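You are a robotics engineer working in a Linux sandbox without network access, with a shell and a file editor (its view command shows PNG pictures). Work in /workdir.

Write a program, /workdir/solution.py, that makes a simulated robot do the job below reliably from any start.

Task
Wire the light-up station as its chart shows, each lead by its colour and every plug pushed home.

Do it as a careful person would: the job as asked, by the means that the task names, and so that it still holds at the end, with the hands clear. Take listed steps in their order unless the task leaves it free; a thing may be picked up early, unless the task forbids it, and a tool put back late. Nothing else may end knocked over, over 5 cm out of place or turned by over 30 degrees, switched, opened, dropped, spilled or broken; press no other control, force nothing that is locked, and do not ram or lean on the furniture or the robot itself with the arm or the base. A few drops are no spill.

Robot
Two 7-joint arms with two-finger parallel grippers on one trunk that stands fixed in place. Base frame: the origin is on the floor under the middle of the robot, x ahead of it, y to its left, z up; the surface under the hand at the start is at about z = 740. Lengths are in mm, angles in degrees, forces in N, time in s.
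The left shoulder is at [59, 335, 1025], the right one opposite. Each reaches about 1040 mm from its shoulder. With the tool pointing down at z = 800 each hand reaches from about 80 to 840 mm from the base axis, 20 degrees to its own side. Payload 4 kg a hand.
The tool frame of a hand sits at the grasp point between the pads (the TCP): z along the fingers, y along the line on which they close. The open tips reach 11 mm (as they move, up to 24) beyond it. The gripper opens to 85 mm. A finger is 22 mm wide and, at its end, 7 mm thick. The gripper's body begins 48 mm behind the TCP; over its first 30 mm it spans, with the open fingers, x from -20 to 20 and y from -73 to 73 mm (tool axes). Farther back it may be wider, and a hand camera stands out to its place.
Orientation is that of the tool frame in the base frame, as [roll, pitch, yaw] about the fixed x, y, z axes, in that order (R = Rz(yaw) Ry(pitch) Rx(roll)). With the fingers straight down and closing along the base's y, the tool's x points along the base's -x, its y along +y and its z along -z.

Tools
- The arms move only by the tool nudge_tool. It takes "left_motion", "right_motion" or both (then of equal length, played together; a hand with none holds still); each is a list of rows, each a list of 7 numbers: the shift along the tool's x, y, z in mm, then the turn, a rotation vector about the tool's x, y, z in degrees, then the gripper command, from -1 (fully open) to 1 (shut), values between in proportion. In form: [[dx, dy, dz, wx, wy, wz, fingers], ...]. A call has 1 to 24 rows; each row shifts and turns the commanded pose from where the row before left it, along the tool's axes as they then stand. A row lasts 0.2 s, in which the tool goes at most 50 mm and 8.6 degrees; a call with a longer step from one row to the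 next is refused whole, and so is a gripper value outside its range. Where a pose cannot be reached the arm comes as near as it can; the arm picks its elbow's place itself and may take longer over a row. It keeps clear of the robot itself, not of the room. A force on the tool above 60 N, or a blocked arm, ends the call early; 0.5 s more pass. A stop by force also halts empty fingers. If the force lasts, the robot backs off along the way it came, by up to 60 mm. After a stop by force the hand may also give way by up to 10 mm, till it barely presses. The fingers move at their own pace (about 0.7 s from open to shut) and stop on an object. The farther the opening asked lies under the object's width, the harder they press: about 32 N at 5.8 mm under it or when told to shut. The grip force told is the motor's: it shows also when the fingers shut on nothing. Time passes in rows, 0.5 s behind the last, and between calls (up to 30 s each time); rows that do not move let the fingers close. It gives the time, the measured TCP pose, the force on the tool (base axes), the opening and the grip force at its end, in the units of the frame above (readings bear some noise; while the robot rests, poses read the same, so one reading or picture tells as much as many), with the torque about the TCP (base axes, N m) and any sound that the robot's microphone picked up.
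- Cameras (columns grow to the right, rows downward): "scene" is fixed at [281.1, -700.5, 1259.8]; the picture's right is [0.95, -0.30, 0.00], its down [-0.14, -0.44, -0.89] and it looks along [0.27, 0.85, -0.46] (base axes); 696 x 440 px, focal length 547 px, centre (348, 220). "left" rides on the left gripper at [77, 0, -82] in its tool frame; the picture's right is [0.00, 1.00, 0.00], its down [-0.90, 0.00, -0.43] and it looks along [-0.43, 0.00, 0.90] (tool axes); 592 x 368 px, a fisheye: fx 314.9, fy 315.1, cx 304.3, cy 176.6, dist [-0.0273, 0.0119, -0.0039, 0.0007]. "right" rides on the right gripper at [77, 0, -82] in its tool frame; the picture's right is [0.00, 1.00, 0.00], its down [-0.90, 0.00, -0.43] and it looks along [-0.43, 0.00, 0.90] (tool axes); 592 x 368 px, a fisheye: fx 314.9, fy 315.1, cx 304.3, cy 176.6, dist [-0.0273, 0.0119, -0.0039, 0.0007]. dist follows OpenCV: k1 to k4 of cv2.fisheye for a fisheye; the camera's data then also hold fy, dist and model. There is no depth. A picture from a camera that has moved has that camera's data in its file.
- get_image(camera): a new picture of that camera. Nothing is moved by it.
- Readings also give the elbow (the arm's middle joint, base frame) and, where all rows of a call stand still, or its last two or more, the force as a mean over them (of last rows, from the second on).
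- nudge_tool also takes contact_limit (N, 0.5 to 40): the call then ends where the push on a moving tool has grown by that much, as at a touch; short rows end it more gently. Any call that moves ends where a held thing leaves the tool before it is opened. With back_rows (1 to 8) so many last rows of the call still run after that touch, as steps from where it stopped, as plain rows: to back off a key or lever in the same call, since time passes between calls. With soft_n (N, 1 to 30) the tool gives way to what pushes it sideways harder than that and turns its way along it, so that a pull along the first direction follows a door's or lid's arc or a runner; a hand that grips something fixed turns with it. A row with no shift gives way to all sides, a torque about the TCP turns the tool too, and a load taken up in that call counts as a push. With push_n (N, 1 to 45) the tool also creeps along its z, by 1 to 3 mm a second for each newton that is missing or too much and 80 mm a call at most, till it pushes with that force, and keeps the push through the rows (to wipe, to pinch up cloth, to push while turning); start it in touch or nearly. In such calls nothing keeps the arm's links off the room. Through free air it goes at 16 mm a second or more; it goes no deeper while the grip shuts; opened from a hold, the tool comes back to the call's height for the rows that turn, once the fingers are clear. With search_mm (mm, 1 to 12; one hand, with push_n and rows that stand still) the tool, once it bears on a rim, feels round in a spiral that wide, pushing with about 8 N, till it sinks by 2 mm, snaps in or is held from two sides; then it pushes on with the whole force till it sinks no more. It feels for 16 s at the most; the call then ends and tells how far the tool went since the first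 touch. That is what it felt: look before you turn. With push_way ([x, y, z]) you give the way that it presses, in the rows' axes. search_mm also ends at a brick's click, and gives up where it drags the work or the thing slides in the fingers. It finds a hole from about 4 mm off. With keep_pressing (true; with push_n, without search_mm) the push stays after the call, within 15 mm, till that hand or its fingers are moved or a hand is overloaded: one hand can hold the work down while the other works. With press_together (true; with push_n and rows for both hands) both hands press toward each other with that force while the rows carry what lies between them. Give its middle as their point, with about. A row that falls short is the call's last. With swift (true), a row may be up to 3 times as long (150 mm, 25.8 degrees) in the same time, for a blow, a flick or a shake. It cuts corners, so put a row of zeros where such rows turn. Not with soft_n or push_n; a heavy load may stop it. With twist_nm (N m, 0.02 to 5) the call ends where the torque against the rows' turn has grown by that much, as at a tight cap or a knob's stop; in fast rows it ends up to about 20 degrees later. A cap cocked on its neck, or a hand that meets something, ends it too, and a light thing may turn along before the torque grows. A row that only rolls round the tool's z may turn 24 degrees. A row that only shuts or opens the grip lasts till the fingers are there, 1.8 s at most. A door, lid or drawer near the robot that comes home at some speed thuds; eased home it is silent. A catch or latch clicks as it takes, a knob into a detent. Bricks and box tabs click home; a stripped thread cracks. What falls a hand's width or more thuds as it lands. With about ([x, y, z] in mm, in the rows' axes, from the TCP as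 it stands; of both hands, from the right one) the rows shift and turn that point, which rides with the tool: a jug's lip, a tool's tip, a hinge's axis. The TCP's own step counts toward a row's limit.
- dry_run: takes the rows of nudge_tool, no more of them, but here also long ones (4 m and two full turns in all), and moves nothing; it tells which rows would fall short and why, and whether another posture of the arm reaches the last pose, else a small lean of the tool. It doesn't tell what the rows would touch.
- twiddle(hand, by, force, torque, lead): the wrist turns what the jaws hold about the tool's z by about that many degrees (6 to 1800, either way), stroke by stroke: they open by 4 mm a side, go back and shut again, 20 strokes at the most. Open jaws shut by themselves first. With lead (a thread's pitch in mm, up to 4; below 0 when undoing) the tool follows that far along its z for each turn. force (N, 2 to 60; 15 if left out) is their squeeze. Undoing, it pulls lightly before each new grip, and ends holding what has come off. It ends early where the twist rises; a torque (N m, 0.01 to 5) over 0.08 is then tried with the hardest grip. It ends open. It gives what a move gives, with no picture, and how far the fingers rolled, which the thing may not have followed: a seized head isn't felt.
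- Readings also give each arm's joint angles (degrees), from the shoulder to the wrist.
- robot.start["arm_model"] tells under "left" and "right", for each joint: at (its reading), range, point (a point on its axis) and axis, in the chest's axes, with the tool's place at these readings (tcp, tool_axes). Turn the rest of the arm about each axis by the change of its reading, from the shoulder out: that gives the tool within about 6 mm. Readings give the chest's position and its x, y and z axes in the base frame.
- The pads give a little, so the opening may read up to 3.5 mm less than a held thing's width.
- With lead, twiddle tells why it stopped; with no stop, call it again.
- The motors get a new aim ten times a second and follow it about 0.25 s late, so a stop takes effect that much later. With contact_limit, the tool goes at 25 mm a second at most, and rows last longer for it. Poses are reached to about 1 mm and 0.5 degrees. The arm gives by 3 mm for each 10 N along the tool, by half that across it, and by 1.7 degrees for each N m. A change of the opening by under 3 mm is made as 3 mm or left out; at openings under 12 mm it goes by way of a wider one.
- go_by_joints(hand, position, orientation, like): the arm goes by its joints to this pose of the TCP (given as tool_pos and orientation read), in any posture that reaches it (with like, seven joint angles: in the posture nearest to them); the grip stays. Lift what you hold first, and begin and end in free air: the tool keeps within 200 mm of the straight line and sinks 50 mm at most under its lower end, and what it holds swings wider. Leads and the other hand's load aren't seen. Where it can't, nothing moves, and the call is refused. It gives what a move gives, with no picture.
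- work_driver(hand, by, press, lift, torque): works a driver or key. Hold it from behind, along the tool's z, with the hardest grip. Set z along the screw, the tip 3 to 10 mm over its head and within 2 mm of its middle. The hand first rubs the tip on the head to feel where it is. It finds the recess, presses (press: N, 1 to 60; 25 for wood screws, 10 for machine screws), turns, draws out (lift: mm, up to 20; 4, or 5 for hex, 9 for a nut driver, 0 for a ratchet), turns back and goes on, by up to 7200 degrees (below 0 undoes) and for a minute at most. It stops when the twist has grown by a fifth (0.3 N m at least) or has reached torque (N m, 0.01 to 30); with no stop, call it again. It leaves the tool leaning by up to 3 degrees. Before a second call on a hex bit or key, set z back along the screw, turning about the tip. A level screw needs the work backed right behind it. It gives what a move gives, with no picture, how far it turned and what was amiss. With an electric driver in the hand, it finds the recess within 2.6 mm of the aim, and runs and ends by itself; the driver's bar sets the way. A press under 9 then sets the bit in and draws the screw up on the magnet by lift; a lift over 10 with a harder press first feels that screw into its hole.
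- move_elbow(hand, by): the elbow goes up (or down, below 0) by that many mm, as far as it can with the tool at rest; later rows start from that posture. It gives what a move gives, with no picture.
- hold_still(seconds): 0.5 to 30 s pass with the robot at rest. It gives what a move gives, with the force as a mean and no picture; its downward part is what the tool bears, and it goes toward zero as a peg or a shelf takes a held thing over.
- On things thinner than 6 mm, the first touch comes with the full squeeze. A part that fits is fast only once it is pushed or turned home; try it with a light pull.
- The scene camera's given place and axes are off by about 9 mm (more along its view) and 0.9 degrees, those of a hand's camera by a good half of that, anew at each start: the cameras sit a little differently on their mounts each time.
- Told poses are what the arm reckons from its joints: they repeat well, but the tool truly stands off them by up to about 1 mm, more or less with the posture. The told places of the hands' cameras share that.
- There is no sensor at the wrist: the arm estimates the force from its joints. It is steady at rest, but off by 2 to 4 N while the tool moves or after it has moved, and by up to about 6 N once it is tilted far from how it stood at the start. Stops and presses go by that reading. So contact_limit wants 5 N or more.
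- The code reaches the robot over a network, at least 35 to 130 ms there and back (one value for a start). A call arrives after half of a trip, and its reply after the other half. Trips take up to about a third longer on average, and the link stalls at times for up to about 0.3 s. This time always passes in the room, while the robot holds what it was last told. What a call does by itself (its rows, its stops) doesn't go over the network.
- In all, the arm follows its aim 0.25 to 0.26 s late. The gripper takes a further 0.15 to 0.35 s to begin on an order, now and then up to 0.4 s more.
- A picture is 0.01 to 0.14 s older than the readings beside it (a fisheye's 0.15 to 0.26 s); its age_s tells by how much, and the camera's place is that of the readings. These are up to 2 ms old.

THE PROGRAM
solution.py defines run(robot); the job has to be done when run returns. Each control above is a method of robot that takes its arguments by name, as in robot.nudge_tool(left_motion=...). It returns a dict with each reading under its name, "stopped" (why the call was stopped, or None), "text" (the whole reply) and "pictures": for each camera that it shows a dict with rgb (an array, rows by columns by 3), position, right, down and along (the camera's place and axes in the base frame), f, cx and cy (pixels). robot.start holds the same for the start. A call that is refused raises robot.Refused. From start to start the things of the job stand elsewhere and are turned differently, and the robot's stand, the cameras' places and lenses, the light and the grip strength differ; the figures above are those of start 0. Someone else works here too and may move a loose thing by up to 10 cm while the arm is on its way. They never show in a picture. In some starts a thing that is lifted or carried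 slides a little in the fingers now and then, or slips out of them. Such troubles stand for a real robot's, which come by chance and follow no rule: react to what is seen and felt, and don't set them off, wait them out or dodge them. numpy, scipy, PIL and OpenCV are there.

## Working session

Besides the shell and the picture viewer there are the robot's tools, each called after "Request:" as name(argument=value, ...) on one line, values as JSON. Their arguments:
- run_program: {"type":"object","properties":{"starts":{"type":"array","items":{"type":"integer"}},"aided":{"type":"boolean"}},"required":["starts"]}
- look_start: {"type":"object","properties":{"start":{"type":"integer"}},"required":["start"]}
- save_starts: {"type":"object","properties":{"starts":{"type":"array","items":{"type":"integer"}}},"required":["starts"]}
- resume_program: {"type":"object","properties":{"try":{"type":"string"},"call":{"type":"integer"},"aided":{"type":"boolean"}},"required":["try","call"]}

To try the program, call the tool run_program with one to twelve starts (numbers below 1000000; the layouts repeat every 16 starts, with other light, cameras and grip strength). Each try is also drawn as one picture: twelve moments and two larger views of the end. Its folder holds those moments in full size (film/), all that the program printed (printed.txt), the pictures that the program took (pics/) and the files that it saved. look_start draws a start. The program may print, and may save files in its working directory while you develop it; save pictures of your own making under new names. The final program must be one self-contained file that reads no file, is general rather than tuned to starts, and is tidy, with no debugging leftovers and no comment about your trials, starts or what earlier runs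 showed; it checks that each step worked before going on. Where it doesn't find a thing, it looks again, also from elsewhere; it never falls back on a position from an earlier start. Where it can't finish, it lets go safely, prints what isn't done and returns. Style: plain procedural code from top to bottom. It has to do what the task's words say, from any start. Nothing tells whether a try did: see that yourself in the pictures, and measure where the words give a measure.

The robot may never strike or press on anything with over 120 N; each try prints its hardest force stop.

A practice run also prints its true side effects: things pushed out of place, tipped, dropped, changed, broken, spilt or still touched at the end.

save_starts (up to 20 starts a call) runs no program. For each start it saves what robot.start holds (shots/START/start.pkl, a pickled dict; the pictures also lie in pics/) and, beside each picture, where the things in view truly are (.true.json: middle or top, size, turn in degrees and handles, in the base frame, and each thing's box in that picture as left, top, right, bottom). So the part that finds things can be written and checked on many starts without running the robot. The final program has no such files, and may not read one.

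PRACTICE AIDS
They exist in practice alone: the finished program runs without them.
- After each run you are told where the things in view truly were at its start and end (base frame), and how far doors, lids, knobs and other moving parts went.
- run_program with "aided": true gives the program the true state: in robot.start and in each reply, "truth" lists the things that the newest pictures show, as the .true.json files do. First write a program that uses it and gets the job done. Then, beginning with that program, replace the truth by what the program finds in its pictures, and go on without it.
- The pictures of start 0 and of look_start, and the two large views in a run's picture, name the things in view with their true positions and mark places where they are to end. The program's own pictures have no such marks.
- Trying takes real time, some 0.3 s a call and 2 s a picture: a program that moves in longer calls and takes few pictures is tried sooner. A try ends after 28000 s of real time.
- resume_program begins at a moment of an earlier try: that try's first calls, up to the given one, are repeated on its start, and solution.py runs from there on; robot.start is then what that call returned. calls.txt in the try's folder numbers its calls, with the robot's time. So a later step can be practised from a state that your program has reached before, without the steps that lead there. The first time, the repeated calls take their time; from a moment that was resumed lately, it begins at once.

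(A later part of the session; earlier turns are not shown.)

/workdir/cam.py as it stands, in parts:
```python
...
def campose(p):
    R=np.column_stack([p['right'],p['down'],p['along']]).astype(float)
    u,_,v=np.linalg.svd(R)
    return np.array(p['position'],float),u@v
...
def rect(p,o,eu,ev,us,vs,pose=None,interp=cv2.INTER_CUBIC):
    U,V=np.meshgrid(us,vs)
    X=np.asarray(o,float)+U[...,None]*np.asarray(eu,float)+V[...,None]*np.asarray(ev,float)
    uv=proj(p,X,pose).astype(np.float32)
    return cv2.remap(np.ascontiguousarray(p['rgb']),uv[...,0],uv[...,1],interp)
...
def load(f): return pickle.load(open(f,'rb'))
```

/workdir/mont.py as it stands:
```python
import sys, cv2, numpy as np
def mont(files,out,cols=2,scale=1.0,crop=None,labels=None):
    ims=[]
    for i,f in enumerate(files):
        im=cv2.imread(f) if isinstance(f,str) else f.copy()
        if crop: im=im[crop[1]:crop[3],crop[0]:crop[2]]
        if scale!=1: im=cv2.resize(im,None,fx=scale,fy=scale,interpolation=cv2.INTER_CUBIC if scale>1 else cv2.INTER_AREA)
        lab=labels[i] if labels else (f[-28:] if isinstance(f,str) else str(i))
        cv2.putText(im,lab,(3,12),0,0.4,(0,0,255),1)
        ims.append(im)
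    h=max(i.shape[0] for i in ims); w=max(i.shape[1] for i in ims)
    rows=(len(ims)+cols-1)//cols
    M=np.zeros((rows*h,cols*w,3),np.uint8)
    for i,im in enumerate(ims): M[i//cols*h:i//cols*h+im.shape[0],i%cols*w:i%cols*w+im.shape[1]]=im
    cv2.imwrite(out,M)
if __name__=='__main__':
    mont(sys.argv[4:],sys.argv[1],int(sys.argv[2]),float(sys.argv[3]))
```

```bash
cd /workdir; ls; cat aid2.py
```

```text
aid1.py
aid2.py
ba0.py
cam.py
col.py
colstat.py
cs2.py
lib0.py
lib1.py
mont.py
pics
runs
shots
solution.py
start0
tops.py
v
import numpy as np, cv2, pickle
from scipy.spatial.transform import Rotation as Rot
UP=np.array([0,0,1.])
PL={'red':(12,12,10),'black':(12,12,10),'blue':(20,11,10),'yellow':(15,12,14),'green':(11,11,15)}
SOCK={'red':(175,66),'blue':(-130,-66),'black':(217,110),'yellow':(-172,-22),'green':(-256,22)}
SIDE={'left':1,'right':-1}
S={'ang':{'left':np.zeros(3),'right':np.zeros(3)},'n':0}
def unit(yaw): return np.array([np.cos(np.radians(yaw)),np.sin(np.radians(yaw)),0])
def wrap(a): return (a+180)%360-180
def frame(a): return Rot.from_euler('ZXY',[a[0],a[2],180-a[1]],degrees=True).as_matrix()
def pose(hand):
    r=S['r']
    return np.array(r[hand+'_tool_pos'],float), Rot.from_euler('xyz',r[hand+'_orientation'],degrees=True).as_matrix()
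def send(robot,hand,rows,**kw):
    for i in range(0,len(rows),24):
        r=S['r']=robot.nudge_tool(**{hand+'_motion':rows[i:i+24]},**kw)
        for l in r['text'].splitlines():
            if (l.startswith('heard') and 'heard: snap'!=l) or 'reach' in l or 'stopped' in l and not kw: print('   ',l[:100])
        if r['stopped']: break
    return r
def move(robot,hand,way,mm,step=40,**kw):
    p,R=pose(hand); a=S['ang'][hand]; rows=[]
    e=Rot.from_matrix(R).as_euler('ZXY',degrees=True); a=a+wrap(np.array([e[0],180-e[2],e[1]])-a)
    for q,b in way:
        q=np.array(q,float); b=np.array(b,float); p0=p
        n=int(np.ceil(max(np.linalg.norm(q-p)/step,np.abs(b-a).sum()/7.5,1)))
        for i in range(1,n+1):
            p1=p0+(q-p0)*i/n; R1=frame(a+(b-a)*i/n)
            rows.append([*map(float,R.T@(p1-p)),*map(float,Rot.from_matrix(R.T@R1).as_rotvec(degrees=True)),1-2*mm/85])
            p,R=p1,R1
        a=b
    S['ang'][hand]=a
    return send(robot,hand,rows,**kw)
def grip(robot,hand,mm): return send(robot,hand,[[0,0,0,0,0,0,1-2*mm/85]])
def park(robot,hand):
    s=SIDE[hand]; p,_=pose(hand)
    move(robot,hand,[([p[0],p[1],max(p[2],870)],S['ang'][hand]),([400,S['dy']/2+400*s,980],[45*s,0,0])],40)
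def snap(robot,cam,name):
    r=robot.get_image(camera=cam); pic=r['pictures'][cam]
    pickle.dump(dict(pic=pic,r={k:v for k,v in S['r'].items() if k!='pictures'},truth=r.get('truth')),open(name+'.pkl','wb'))
    return r
def survey(robot):
    T=[]; S['n']+=1
    for hand,s in SIDE.items():
        move(robot,hand,[([S['face']-130,S['dy']+130*s,960],[0,0,0])],85)
        robot.hold_still(seconds=0.5)
        for t in snap(robot,hand,f"s{S['n']:02d}{hand}")['truth']:
            if 'plug' in t['name'] and all(np.linalg.norm(np.subtract(t['centre'],q['centre']))>4 for q in T): T.append(t)
        park(robot,hand)
    return T
def reach(hand,tcp,a): return np.linalg.norm(tcp-309.5*frame(a)[:,2]-[59,335*SIDE[hand],1025])
def hold(c,yaw,lean,flip,hand,clear=4.5):
    a=np.array([yaw+180*flip*SIDE[hand],-lean if flip else lean,0])
    tip=c-unit(yaw); tip[2]=740+clear+11*np.sin(np.radians(lean))
    return tip-24*frame(a)[:,2],a
def plan(c,yaw,h,sock):
    best=None
    for hand,s in SIDE.items():
        for flip in (0,1):
            for lean in (0,10,20,30):
                g,a=hold(c,yaw,lean,flip,hand)
                if not -20<=a[0]*s<=280 or (lean>20 and not flip): continue
                b=a-[yaw,0,0]; off=frame(a).T@(c+unit(yaw)*14-g)
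                d=max(reach(hand,g,a),reach(hand,sock-frame(b)@off,b)+8)
                cost=lean+15*flip+max(0,d-715)*5+d*.01
                if best is None or cost<best[0]: best=(cost,hand,g,a,b,off,d)
    return best[1:]
def rake(robot,c,yaw,goal):
    hand='left' if c[1]>S['dy'] else 'right'; s=SIDE[hand]
    a=np.array([90*s,0,-27*s]); R=frame(a)
    tip=c-unit(yaw)*30; tip[0]=min(c[0]+17,S['face']-10); tip[2]=744.5
    g=tip-24*R[:,2]
    move(robot,hand,[(g+[-15,0,100],a),(g+[0,0,20],a)],0)
    move(robot,hand,[(g,a)],0,contact_limit=6)
    e=pose(hand)[0]+[goal+10-tip[0],0,0]
    move(robot,hand,[(e,a)],0,contact_limit=10)
    move(robot,hand,[(e+[3,0,0],a),(e+[0,0,100],a)],0)
    park(robot,hand)
def loose(T):
    out=[]
    for t in T:
        if t['centre'][2]>768 and t['centre'][0]>S['face']-25: continue
        col=t['name'].split()[0]; w,h,L=PL[col]
        yaw=wrap(t['yaw']+90); c=np.array(t['centre'],float)+unit(yaw)*(4-L/2)
        odd=abs(t['tilt']-90)>25 or abs(t['foot_top_z'][1]-t['foot_top_z'][0]-h)>2.5
        c[2]=740+h/2
        out.append(dict(col=col,c=c,yaw=yaw,odd=odd,t=(t['tilt'],t['foot_top_z'])))
    return out
def loopgap(col,c):
    a,b=SOCK[col]; r=abs(a-b)/2+4; mid=S['dy']+(a+b)/2
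    tip=S['face']-36-(360-.57*abs(a-b))/2+8
    return np.hypot(min(0,c[0]-tip-r),c[1]-mid)-r
def near(p): return S['face']-p['c'][0]<20+35*abs(np.sin(np.radians(p['yaw'])))
def take(robot,p,hand,g,a):
    w=PL[p['col']][0]
    move(robot,hand,[(g+[0,0,100],a),(g+[0,0,20],a)],w+12)
    r=move(robot,hand,[(g,a)],w+12,contact_limit=8)
    if r['stopped']: print('   blocked',pose(hand)[0]-g)
    r=grip(robot,hand,0)
    if abs(r[hand+'_opening']-w)>1.5:
        print('   opening',r[hand+'_opening'])
        grip(robot,hand,w+12); park(robot,hand); return False
    return True
def prepare(robot,col):
    for attempt in range(6):
        P=loose(survey(robot))
        N=[p for p in P if near(p) and (p['col']==col or loopgap(col,p['c'])<36)]
        if N:
            p=N[0]; print('rake',p['col']); rake(robot,p['c'],p['yaw'],S['face']-62); continue
        N=[p for p in P if p['col']!=col and loopgap(col,p['c'])<32]
        if not N: return P
        p=N[0]; hand='left' if p['c'][1]>S['dy'] else 'right'; d=np.zeros(3)
        while loopgap(col,p['c']+d)<42: d[1]+=SIDE[hand]*2
        print('shift',p['col'],p['c'].round(),d[1])
        g,a=hold(p['c'],p['yaw'],0,0,hand)
        if take(robot,p,hand,g,a):
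            move(robot,hand,[(g+[0,0,3],a),(g+d+[0,0,3],a),(g+d+[0,0,1],a)],0,step=15)
            grip(robot,hand,PL[p['col']][0]+8); park(robot,hand)
def plug(robot,col,k,P,done):
    w,h,L=PL[col]; sock=np.array([S['face'],S['dy']+SOCK[col][k],776.])
    for attempt in range(3):
        P=P or loose(survey(robot))
        print(col,k,'odd:',[(p['col'],p['t']) for p in P if p['odd']])
        T=[p for p in P if p['col']==col]; P=None
        if not T: print('no plug'); return
        side=np.sign(SOCK[col][k]-SOCK[col][1-k])
        p=max(T,key=lambda t:t['c'][1]*side); c,yaw=p['c'],p['yaw']
        if near(p):
            print('  rake'); rake(robot,c,yaw,S['face']-62); continue
        hand,g,a,b,off,d=plan(c,yaw,h,sock); print('  ',c.round(),yaw,hand,a,round(d))
        if not take(robot,p,hand,g,a): continue
        seat=sock-frame(b)@off
        way=[(g+[0,0,25],a)]
        if k==1:
            x=min(g[0],S['face']-225) if done else g[0]-30
            way+=[([x,g[1]-side*35,g[2]+30],a),([x,seat[1]+side*110,g[2]+35],a*.45+b*.55),([max(x,S['face']-170),seat[1]+side*30,seat[2]+8],a*.1+b*.9)]
        way+=[(seat+[-70,0,10],b),(seat+[-L-15,0,0],b)]
        move(robot,hand,way,0,step=25)
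        move(robot,hand,[(seat+[-L-4,0,0],b)],0)
        r=move(robot,hand,[(seat+[14,0,0],b)],0,contact_limit=28)
        ok='snap' in r['text']
        if not ok: print('   seat',(pose(hand)[0]-seat).round(1))
        move(robot,hand,[(seat,b)],0)
        if not ok:
            move(robot,hand,[(seat+[-100,0,0],b),(seat+[-100,0,-22],b)],0)
        grip(robot,hand,w+10)
        park(robot,hand)
        if ok: return True
def run(robot):
    S['r']=robot.start
    y=max(t['centre'][1] for t in robot.start['truth'] if t['name']=='yellow plug')
    dx,S['dy']={308:(0,100),151:(0,-50),170:(0,-50),141:(50,-50),71:(0,-100)}.get(round(y),(0,0)); S['face']=660+dx
    for hand in SIDE: park(robot,hand)
    P=loose(survey(robot)); done=[]
    for col in sorted(SOCK,key=lambda c:-np.mean([p['c'][0] for p in P if p['col']==c])):
        P=prepare(robot,col)
        done+=[plug(robot,col,1,P,done),plug(robot,col,0,None,done)]
    survey(robot)
    print('DONE',done)
```

```bash
cd /workdir; cat cam.py; cat ba0.py; cat tops.py; cat col.py; cat cs2.py
```

```text
import numpy as np, cv2, pickle
from scipy.spatial.transform import Rotation as Rot
def campose(p):
    R=np.column_stack([p['right'],p['down'],p['along']]).astype(float)
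    u,_,v=np.linalg.svd(R)
    return np.array(p['position'],float),u@v
def proj(p,X,pose=None):
    t,R=pose or campose(p)
    c=(np.asarray(X,float)-t)@R
    if 'dist' in p:
        r=np.hypot(c[...,0],c[...,1])+1e-12
        th=np.arctan2(r,c[...,2]); k=p['dist']; t2=th*th
        s=th*(1+t2*(k[0]+t2*(k[1]+t2*(k[2]+t2*k[3]))))/r
    else: s=1/c[...,2]
    return np.stack([p['cx']+p['f']*s*c[...,0],p['cy']+p.get('fy',p['f'])*s*c[...,1]],-1)
def ray(p,uv,pose=None):
    t,R=pose or campose(p)
    uv=np.asarray(uv,float)
    x=(uv[...,0]-p['cx'])/p['f'];y=(uv[...,1]-p['cy'])/p.get('fy',p['f'])
    if 'dist' in p:
        d=np.hypot(x,y)+1e-12; th=d.copy();k=p['dist']
        for _ in range(8):
            t2=th*th; th=d/(1+t2*(k[0]+t2*(k[1]+t2*(k[2]+t2*k[3]))))
        c=np.stack([x/d*np.sin(th),y/d*np.sin(th),np.cos(th)],-1)
    else:
        c=np.stack([x,y,np.ones_like(x)],-1); c/=np.linalg.norm(c,axis=-1,keepdims=True)
    return t,c@R.T
def rect(p,o,eu,ev,us,vs,pose=None,interp=cv2.INTER_CUBIC):
    U,V=np.meshgrid(us,vs)
    X=np.asarray(o,float)+U[...,None]*np.asarray(eu,float)+V[...,None]*np.asarray(ev,float)
    uv=proj(p,X,pose).astype(np.float32)
    return cv2.remap(np.ascontiguousarray(p['rgb']),uv[...,0],uv[...,1],interp)
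def tri(obs):
    A=np.zeros((3,3));b=np.zeros(3)
    for t,d in obs:
        M=np.eye(3)-np.outer(d,d);A+=M;b+=M@t
    return np.linalg.solve(A,b)
def load(f): return pickle.load(open(f,'rb'))
from cam import *
from scipy.optimize import least_squares
import sys,glob
np.set_printoptions(precision=2,suppress=True,linewidth=200)
SOCK=[('s',5.8,0,257),('s',5.8,0,216),('s',5.8,0,175),('j',5.8,0,113),('j',5.8,0,69),('j',3.8,0,25),('j',12.3,9,-19),('j',14.3,5.3,-63),('g',14.3,5.3,-128),('g',12.3,9,-170),('g',3.8,0,-212),('g',3.8,0,-254)]
RES=0.25
def templ(box,w,h,blur=0.4):
    a=np.arange(-int((w/2+3)/RES),int((w/2+3)/RES)+1)*RES; b=np.arange(-int(((h or w)/2+3)/RES),int(((h or w)/2+3)/RES)+1)*RES
    U,V=np.meshgrid(a,b)
    d=np.maximum(abs(U)-w/2,abs(V)-h/2) if h else np.hypot(U,V)-w/2
    hole=np.clip(.5-d/RES,0,1); rim=np.clip(.5-(d-.7)/RES,0,1)-hole
    k={'s':(-1,0),'j':(-1,.8),'g':(-.25,1)}[box]
    return cv2.GaussianBlur((k[0]*hole+k[1]*rim).astype(np.float32),(0,0),blur/RES)
def peak(m):
    _,v,_,(x,y)=cv2.minMaxLoc(m)
    if not(0<x<m.shape[1]-1 and 0<y<m.shape[0]-1): return 0,x,y
    f=lambda a,b,c:0.5*(a-c)/(a-2*b+c-1e-12)
    return v,x+f(*m[y,x-1:x+2]),y+f(*m[y-1:y+2,x])
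def find(p,pose,X,s,rng):
    T=templ(*s[:3]); n=int(rng/RES)
    us=(np.arange(T.shape[1]+2*n)-(T.shape[1]+2*n-1)/2)*RES; vs=(np.arange(T.shape[0]+2*n)-(T.shape[0]+2*n-1)/2)*RES
    uv=proj(p,X,pose)
    if not(15<uv[0]<577 and 15<uv[1]<350): return None
    im=rect(p,X,[0,-1,0],[0,0,-1],us,vs,pose).astype(np.float32)
    g=im[...,1:].mean(-1)
    v,x,y=peak(cv2.matchTemplate(g,T,cv2.TM_CCOEFF_NORMED))
    P=X+np.array([0,-(x-n)*RES,-(y-n)*RES])
    return v,proj(p,P,pose)
def toolpose(d,h):
    r=d['r']; return np.array(r[h+'_tool_pos']),Rot.from_euler('xyz',r[h+'_orientation'],degrees=True).as_matrix()
CAM0=np.array([77,0,-82.]); CR0=np.array([[0,1,0],[-.903,0,-.4297],[-.4297,0,.903]]).T
def getpose(d,h,m,mode):
    if mode=='cam': t,R=campose(d['pic'])
    else:
        a,A=toolpose(d,h); t=a+A@CAM0; R=A@CR0
    return t+R@m[:3],R@Rot.from_rotvec(np.radians(m[3:])).as_matrix()
OFF={0:(0,0),1:(0,0),2:(0,100),5:(0,0),8:(0,0),10:(50,-50),12:(0,0),14:(0,-50),15:(0,-100)}
def solve(st,mode,verbose=False):
    D={h:[load(f'runs/003_start{st}/{h}{k}.pkl') for k in range(1,9)] for h in('left','right')}
    X=np.array([[655+OFF[st][0],s[3]+OFF[st][1],776] for s in SOCK],float); M={h:np.zeros(6) for h in D}
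    for rng in (12,4,2):
        obs=[]
        for h in D:
            for k,d in enumerate(D[h]):
                ps=getpose(d,h,M[h],mode)
                for i,s in enumerate(SOCK):
                    dd=X[i]-ps[0]
                    if dd[0]/np.linalg.norm(dd)<0.55: continue
                    o=find(d['pic'],ps,X[i],s,rng)
                    if o and o[0]>0.7: obs.append((h,k,i,o[1],o[0]))
        def res(v,split=False):
            XX=v[:36].reshape(12,3); MM={'left':v[36:42],'right':v[42:48]}
            P={(h,k):getpose(d,h,MM[h],mode) for h in D for k,d in enumerate(D[h])}
            e=np.array([proj(D[h][k]['pic'],XX[i],P[h,k])-uv for h,k,i,uv,_ in obs])
            if split: return e
            return np.r_[e.ravel(),v[36:]*np.array([.05]*3+[.5]*3+[.05]*3+[.5]*3),(XX-X).ravel()*.01]
        v=least_squares(res,np.r_[X.ravel(),M['left'],M['right']],loss='soft_l1',f_scale=.5).x
        X=v[:36].reshape(12,3); M={'left':v[36:42],'right':v[42:48]}
    e=res(v,True)
    print(st,mode,len(obs),'rms',np.sqrt((e**2).mean(0)),'med',np.median(abs(e),0),M)
    print((X-[*OFF[st],0]).T)
    if verbose:
        for h in D:
            for k in range(8):
                print(h,k,[ (o[2],*np.round(ee,1).tolist()) for o,ee in zip(obs,e) if o[:2]==(h,k)])
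    return X,M
if __name__=='__main__':
  for st in OFF:
    for mode in('cam','tool'): solve(st,mode,st==0)
from cam import *
from mont import mont
import sys,glob
def top(d,n,dx=0,dy=0):
    out=[]
    for h,us in (('left',np.arange(-310,0,1.3)),('right',np.arange(0,310,1.3))):
        p=load(f'{d}/s{n:02d}{h}.pkl')['pic']
        out.append(rect(p,[dx,dy,744],[0,-1,0],[-1,0,0],us,np.arange(-700,-380,1.3)))
    return np.hstack(out)[...,::-1].copy()
if __name__=='__main__':
    d=sys.argv[1]; st=int(d.split('start')[1])%16
    dx,dy={2:(0,100),9:(0,-50),14:(0,-50),10:(50,-50),15:(0,-100)}.get(st,(0,0))
    N=len(glob.glob(d+'/s??left.pkl'))
    ns=[int(a) for a in sys.argv[2:]] or range(1,N+1)
    mont([top(d,n,dx,dy) for n in ns],'v/a.png',4,1.0,labels=[str(n) for n in ns])
from cam import *
HUES={'red':(1.5,-0.03),'black':(0.52,0.06),'blue':(0.08,0.62),'yellow':(0.73,-0.9),'green':(-0.1,-0.39)}
def chroma(rgb):
    L=np.log(cv2.GaussianBlur(rgb.astype(np.float32),(0,0),0.7)+4)
    f=np.dstack([L[...,0]-L[...,1],L[...,2]-L[...,1],L[...,1]])
    m=np.array([-0.57,-0.06])
    for r in (0.2,0.12,0.08):
        k=(np.hypot(f[...,0]-m[0],f[...,1]-m[1])<r)&(f[...,2]>4.2)
        m=np.median(f[k],0)
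    return f-m.astype(np.float32),m
from cam import *
import json,glob
np.set_printoptions(precision=2,suppress=True,linewidth=200)
def matcol(rgb):
    im=cv2.GaussianBlur(rgb.astype(np.float32),(0,0),1)[::3,::3].reshape(-1,3)+2
    f=np.log(im[:,[0,2]]/im[:,1:2]); m=np.array([-0.57,-0.06])
    for r in (0.25,0.15,0.1):
        k=(np.hypot(*(f-m).T)<r)&(im[:,1]>50); m=np.median(f[k],0)
    return np.median(im[k],0)-2
rows={c:[] for c in('red','black','blue','yellow','green')}
mats=[]
for s in range(36):
    d=load(f'shots/{s}/start.pkl')
    for h in('left','right'):
        p=d['pictures'][h]; T=json.load(open(f'shots/{s}/pics/000_{h}.true.json'))
        T=T if isinstance(T,list) else T.get('truth',T.get('things'))
        m=matcol(p['rgb']); mats.append(m)
        im=cv2.GaussianBlur(p['rgb'].astype(np.float32),(0,0),1.2)
        for t in T:
            if 'plug' not in t['name']: continue
            col=t['name'].split()[0]
            u,v=proj(p,np.array(t['centre'],float)).round().astype(int)
            if not(12<u<580 and 12<v<200): continue
            w=im[v-9:v+10,u-9:u+10].reshape(-1,3)/m
            sc={'red':w[:,0]/w[:,1],'black':-w[:,1],'blue':w[:,2]/w[:,1],'yellow':w[:,0]/w[:,2],'green':w[:,1]/w[:,2]}[col]
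            rows[col].append(np.median(w[np.argsort(-sc)[:25]],0))
mats=np.array(mats); print('mat',np.percentile(mats,[0,10,50,90,100],axis=0).T, np.percentile(np.log(mats[:,[0,2]]/mats[:,1:2]),[0,50,100],axis=0).T)
for c,r in rows.items():
    r=np.array(r); print(c,len(r)); print(np.percentile(r,[2,15,50,85,98],axis=0).T); print(np.percentile(np.log(r[:,[0,2]]/r[:,1:2]),[2,15,50,85,98],axis=0).T)
```

View /workdir/start0/pics/000_scene.png

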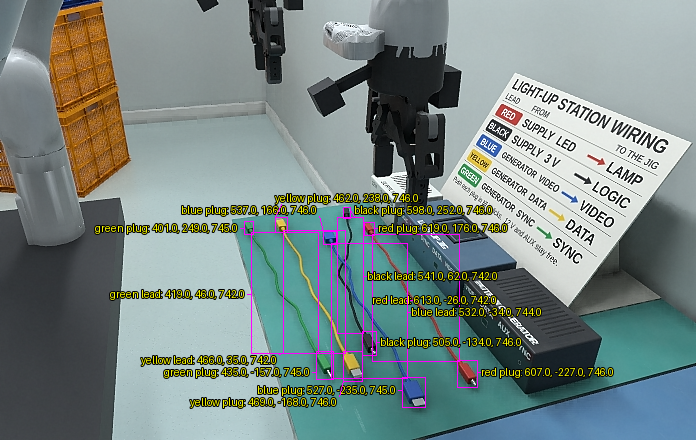

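```bash
cd /workdir; ls runs; cat mont.py; ls runs/009_start1; python3 tops.py runs/009_start1
```

```text
002_start0
003_start0
003_start1
003_start10
003_start12
003_start14
003_start15
003_start2
003_start5
003_start8
004_start0
006_start1
006_start12
006_start3
007_start1
008_start11
009_start0
009_start1
009_start10
009_start12
009_start2
010_start0
010_start10
010_start12
010_start2
import sys, cv2, numpy as np
def mont(files,out,cols=2,scale=1.0,crop=None,labels=None):
    ims=[]
    for i,f in enumerate(files):
        im=cv2.imread(f) if isinstance(f,str) else f.copy()
        if crop: im=im[crop[1]:crop[3],crop[0]:crop[2]]
        if scale!=1: im=cv2.resize(im,None,fx=scale,fy=scale,interpolation=cv2.INTER_CUBIC if scale>1 else cv2.INTER_AREA)
        lab=labels[i] if labels else (f[-28:] if isinstance(f,str) else str(i))
        cv2.putText(im,lab,(3,12),0,0.4,(0,0,255),1)
        ims.append(im)
    h=max(i.shape[0] for i in ims); w=max(i.shape[1] for i in ims)
    rows=(len(ims)+cols-1)//cols
    M=np.zeros((rows*h,cols*w,3),np.uint8)
    for i,im in enumerate(ims): M[i//cols*h:i//cols*h+im.shape[0],i%cols*w:i%cols*w+im.shape[1]]=im
    cv2.imwrite(out,M)
if __name__=='__main__':
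    mont(sys.argv[4:],sys.argv[1],int(sys.argv[2]),float(sys.argv[3]))
black00a.pkl
black00c.pkl
black10a.pkl
black10c.pkl
blue00a.pkl
blue00c.pkl
blue10a.pkl
blue10c.pkl
calls.txt
film
film.png
green00a.pkl
green00c.pkl
green10a.pkl
green10c.pkl
pics
printed.txt
red01a.pkl
red01c.pkl
red11a.pkl
red11c.pkl
s01left.pkl
s01right.pkl
s02left.pkl
s02right.pkl
s03left.pkl
s03right.pkl
s04left.pkl
s04right.pkl
s05left.pkl
s05right.pkl
s06left.pkl
s06right.pkl
s07left.pkl
s07right.pkl
s08left.pkl
s08right.pkl
s09left.pkl
s09right.pkl
s10left.pkl
s10right.pkl
s11left.pkl
s11right.pkl
s12left.pkl
s12right.pkl
s13left.pkl
s13right.pkl
solution.py
yellow00a.pkl
yellow00c.pkl
yellow10a.pkl
yellow10c.pkl
```

View /workdir/v/a.png

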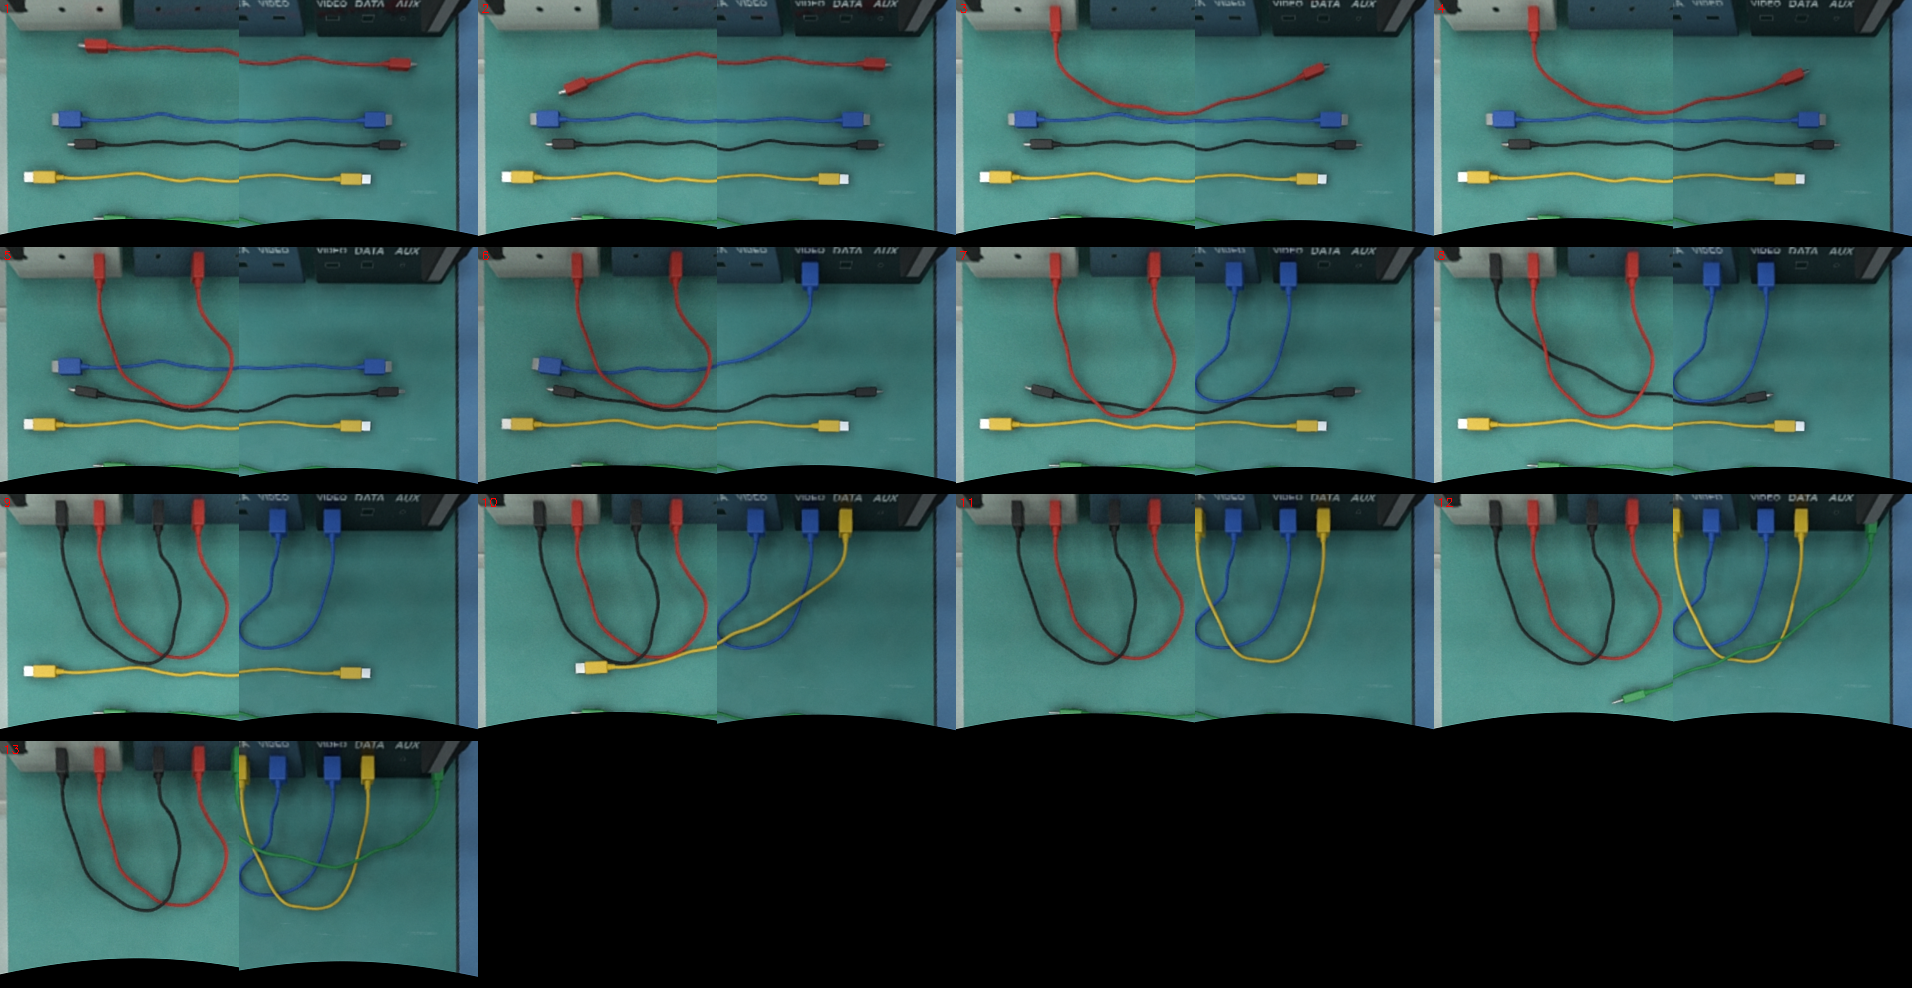

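```bash
cd /workdir; cat > lay.py <<'E'
from cam import *
import json
from mont import mont
OFF={2:(0,100),9:(0,-50),14:(0,-50),10:(50,-50),15:(0,-100)}
ims=[]
for s in range(16):
    dx,dy=OFF.get(s,(0,0)); T=[]
    for h in('scene','left','right'):
        J=json.load(open(f'shots/{s}/pics/000_{h}.true.json')); J=J if isinstance(J,list) else J.get('truth',J.get('things'))
        for t in J:
            if 'plug' in t['name'] and all(np.linalg.norm(np.subtract(t['centre'],q['centre']))>4 for q in T): T.append(t)
    line=f'{s:2d}'
    for c in('red','blue','black','yellow','green'):
        line+=' | '+c[:3]+' '+' '.join(f"{t['centre'][0]-dx:.0f},{t['centre'][1]-dy:.0f}" for t in sorted([t for t in T if t['name'].startswith(c)],key=lambda t:-t['centre'][1]))
    print(line)
    d=load(f'shots/{s}/start.pkl'); p=d['pictures']['scene']
    ims.append(rect(p,[dx,dy,744],[0,-1,0],[-1,0,0],np.arange(-330,330,1.4),np.arange(-690,-360,1.4))[...,::-1].copy())
mont(ims,'v/a.png',4,1.0)
E
python3 lay.py
```

```text
 0 | red 619,176 607,-227 | blu 537,166 527,-235 | bla 598,252 505,-134 | yel 462,238 469,-168 | gre 401,249 435,-157
 1 | red 637,185 621,-218 | blu 547,217 547,-185 | bla 515,199 514,-204 | yel 475,251 469,-155 | gre 422,165 400,-241
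 2 | red 606,197 630,-205 | blu 566,182 557,-220 | bla 499,235 510,-167 | yel 458,208 459,-198 | gre 417,228 411,-179
 3 | red 629,233 625,-169 | blu 562,199 589,-202 | bla 517,195 512,-208 | yel 474,193 473,-213 | gre 425,177 444,-230
 4 | red 551,258 605,-140 | blu 580,191 575,-209 | bla 487,146 508,-256 | yel 460,256 467,-150 | gre 401,231 408,-176
 5 | red 593,159 611,-243 | blu 538,216 528,-186 | bla 482,160 488,-242 | yel 464,255 455,-151 | gre 408,233 401,-174
 6 | red 631,158 607,-244 | blu 505,249 562,-148 | bla 508,172 511,-230 | yel 459,162 475,-244 | gre 411,217 443,-188
 7 | red 595,233 626,-169 | blu 559,241 557,-161 | bla 501,235 515,-167 | yel 463,198 471,-206 | gre 429,161 516,-235
 8 | red 636,256 570,-142 | blu 567,161 584,-240 | bla 475,242 504,-160 | yel 461,175 476,-231 | gre 413,167 431,-239
 9 | red 613,178 597,-224 | blu 553,170 549,-232 | bla 511,204 511,-199 | yel 478,201 476,-205 | gre 446,252 413,-154
10 | red 631,229 605,-173 | blu 557,156 540,-245 | bla 511,220 512,-183 | yel 467,191 467,-215 | gre 434,243 420,-164
11 | red 595,257 594,-145 | blu 555,164 561,-238 | bla 504,219 512,-184 | yel 455,180 463,-225 | gre 410,185 433,-221
12 | red 637,185 632,-217 | blu 525,245 547,-157 | bla 628,253 610,-149 | yel 454,226 456,-180 | gre 486,158 491,-249
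13 | red 617,210 622,-193 | blu 549,165 547,-237 | bla 501,255 507,-148 | yel 466,192 471,-214 | gre 406,206 432,-201
14 | red 612,256 636,-145 | blu 609,159 596,-243 | bla 545,260 564,-142 | yel 478,220 466,-186 | gre 446,252 408,-153
15 | red 636,237 607,-165 | blu 515,244 540,-157 | bla 595,245 495,-144 | yel 460,171 468,-235 | gre 430,165 427,-242
```

View /workdir/v/a.png

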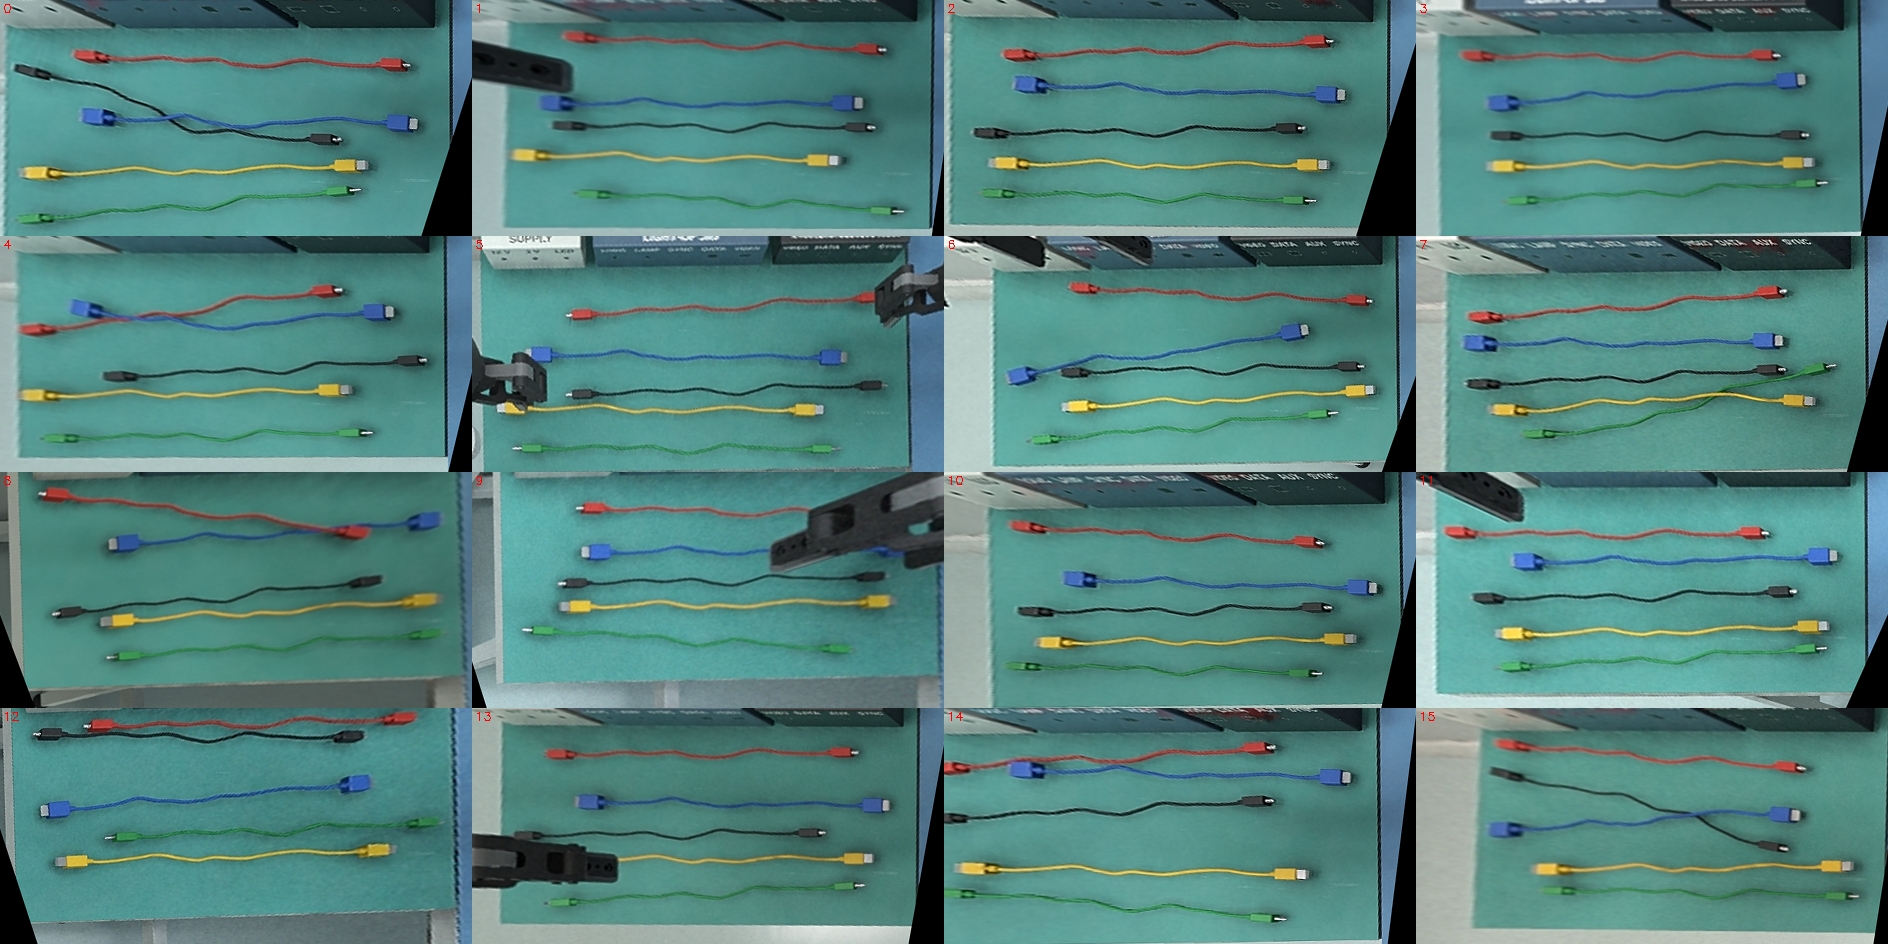

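```bash
cd /workdir; cat > t1.py <<'E'
from cam import *
from mont import mont
np.set_printoptions(precision=3,suppress=True,linewidth=200)
for s in (0,1,2,5,17,30):
    d=load(f'shots/{s}/start.pkl')
    for h in('left','right'):
        p=d['pictures'][h]; t,R=campose(p); a=np.array(d[h+'_tool_pos']); A=Rot.from_euler('xyz',d[h+'_orientation'],degrees=True).as_matrix()
        print(s,h,a,d[h+'_orientation'],(t-a)@A,(A.T@R)[:,2],p['f'],p['cx'],p['cy'],p['along'])
print(d.keys(),p.keys())
ims=[load(f'runs/009_start1/{n}.pkl')['pic']['rgb'][...,::-1] for n in('red11a','red11c','blue10a','blue10c','green10a','black10c')]
mont(ims,'v/a.png',3,1.0)
E
python3 t1.py
```

```text
0 left [ 435.7  147.2 1064. ] [180.0, 0.1, -180.0] [ 77.158   0.    -81.235] [-0.429 -0.002  0.903] 314.9 304.3 176.6 [ 0.431 -0.002 -0.902]
0 right [ 510.7 -186.3 1009.9] [-180.0, 0.0, -180.0] [ 76.2   0.6 -81.8] [-0.43  -0.003  0.903] 314.9 304.3 176.6 [ 0.43  -0.003 -0.903]
1 left [ 496.9  219.8 1051.8] [-180.0, 0.0, 180.0] [ 76.5  -0.1 -81. ] [-0.429 -0.     0.903] 314.9 304.3 176.6 [ 0.429 -0.001 -0.903]
1 right [ 492.7 -229.7 1009.1] [180.0, 0.1, -180.0] [ 77.857  -0.4   -82.036] [-0.429 -0.001  0.903] 314.9 304.3 176.6 [ 0.43  -0.001 -0.903]
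2 left [ 444.5  313.  1101.3] [-179.9, 0.1, -179.9] [ 76.958   0.293 -81.035] [-0.43  -0.     0.903] 314.9 304.3 176.6 [ 0.432 -0.001 -0.902]
2 right [ 451.5  -88.3 1105.2] [-180.0, 0.0, 180.0] [ 76.4  -0.7 -81.7] [-0.432  0.001  0.902] 314.9 304.3 176.6 [ 0.432  0.001 -0.902]
5 left [ 402.2  222.1 1099.3] [-179.9, 0.1, -180.0] [ 76.959   0.059 -81.035] [-0.431  0.     0.903] 314.9 304.3 176.6 [ 0.432 -0.001 -0.902]
5 right [ 497.2 -220.3 1015.3] [-180.0, 0.1, 180.0] [ 76.257  -0.4   -81.933] [-0.431 -0.001  0.902] 314.9 304.3 176.6 [ 0.432 -0.001 -0.902]
17 left [ 421.2  184.5 1076.7] [180.0, 0.0, -180.0] [ 77.    0.4 -81.2] [-0.43  -0.002  0.903] 314.9 304.3 176.6 [ 0.43  -0.002 -0.903]
17 right [ 431.8 -157.7 1058.9] [-180.0, 0.0, -179.9] [ 76.501  -0.566 -81.8  ] [-0.43  -0.002  0.903] 314.9 304.3 176.6 [ 0.43  -0.001 -0.903]
30 left [ 437.4  142.1 1098.8] [-180.0, 0.1, 180.0] [ 76.458  -0.3   -81.234] [-0.43  -0.001  0.903] 314.9 304.3 176.6 [ 0.432 -0.002 -0.902]
30 right [ 424.1 -178.7 1088.7] [-180.0, 0.1, 180.0] [ 77.357  -0.5   -82.135] [-0.431 -0.002  0.902] 314.9 304.3 176.6 [ 0.432 -0.002 -0.902]
dict_keys(['stopped', 'text', 'time_s', 'left_tool_pos', 'left_orientation', 'left_wrist_force', 'left_wrist_torque', 'left_opening', 'left_finger_force', 'left_joint angles', 'left_elbow', 'right_tool_pos', 'right_orientation', 'right_wrist_force', 'right_wrist_torque', 'right_opening', 'right_finger_force', 'right_joint angles', 'right_elbow', 'chest position', 'chest axes', 'pictures', 'arm_model']) dict_keys(['position', 'right', 'down', 'along', 'f', 'cx', 'cy', 'fy', 'dist', 'model', 'age_s', 'rgb'])
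```

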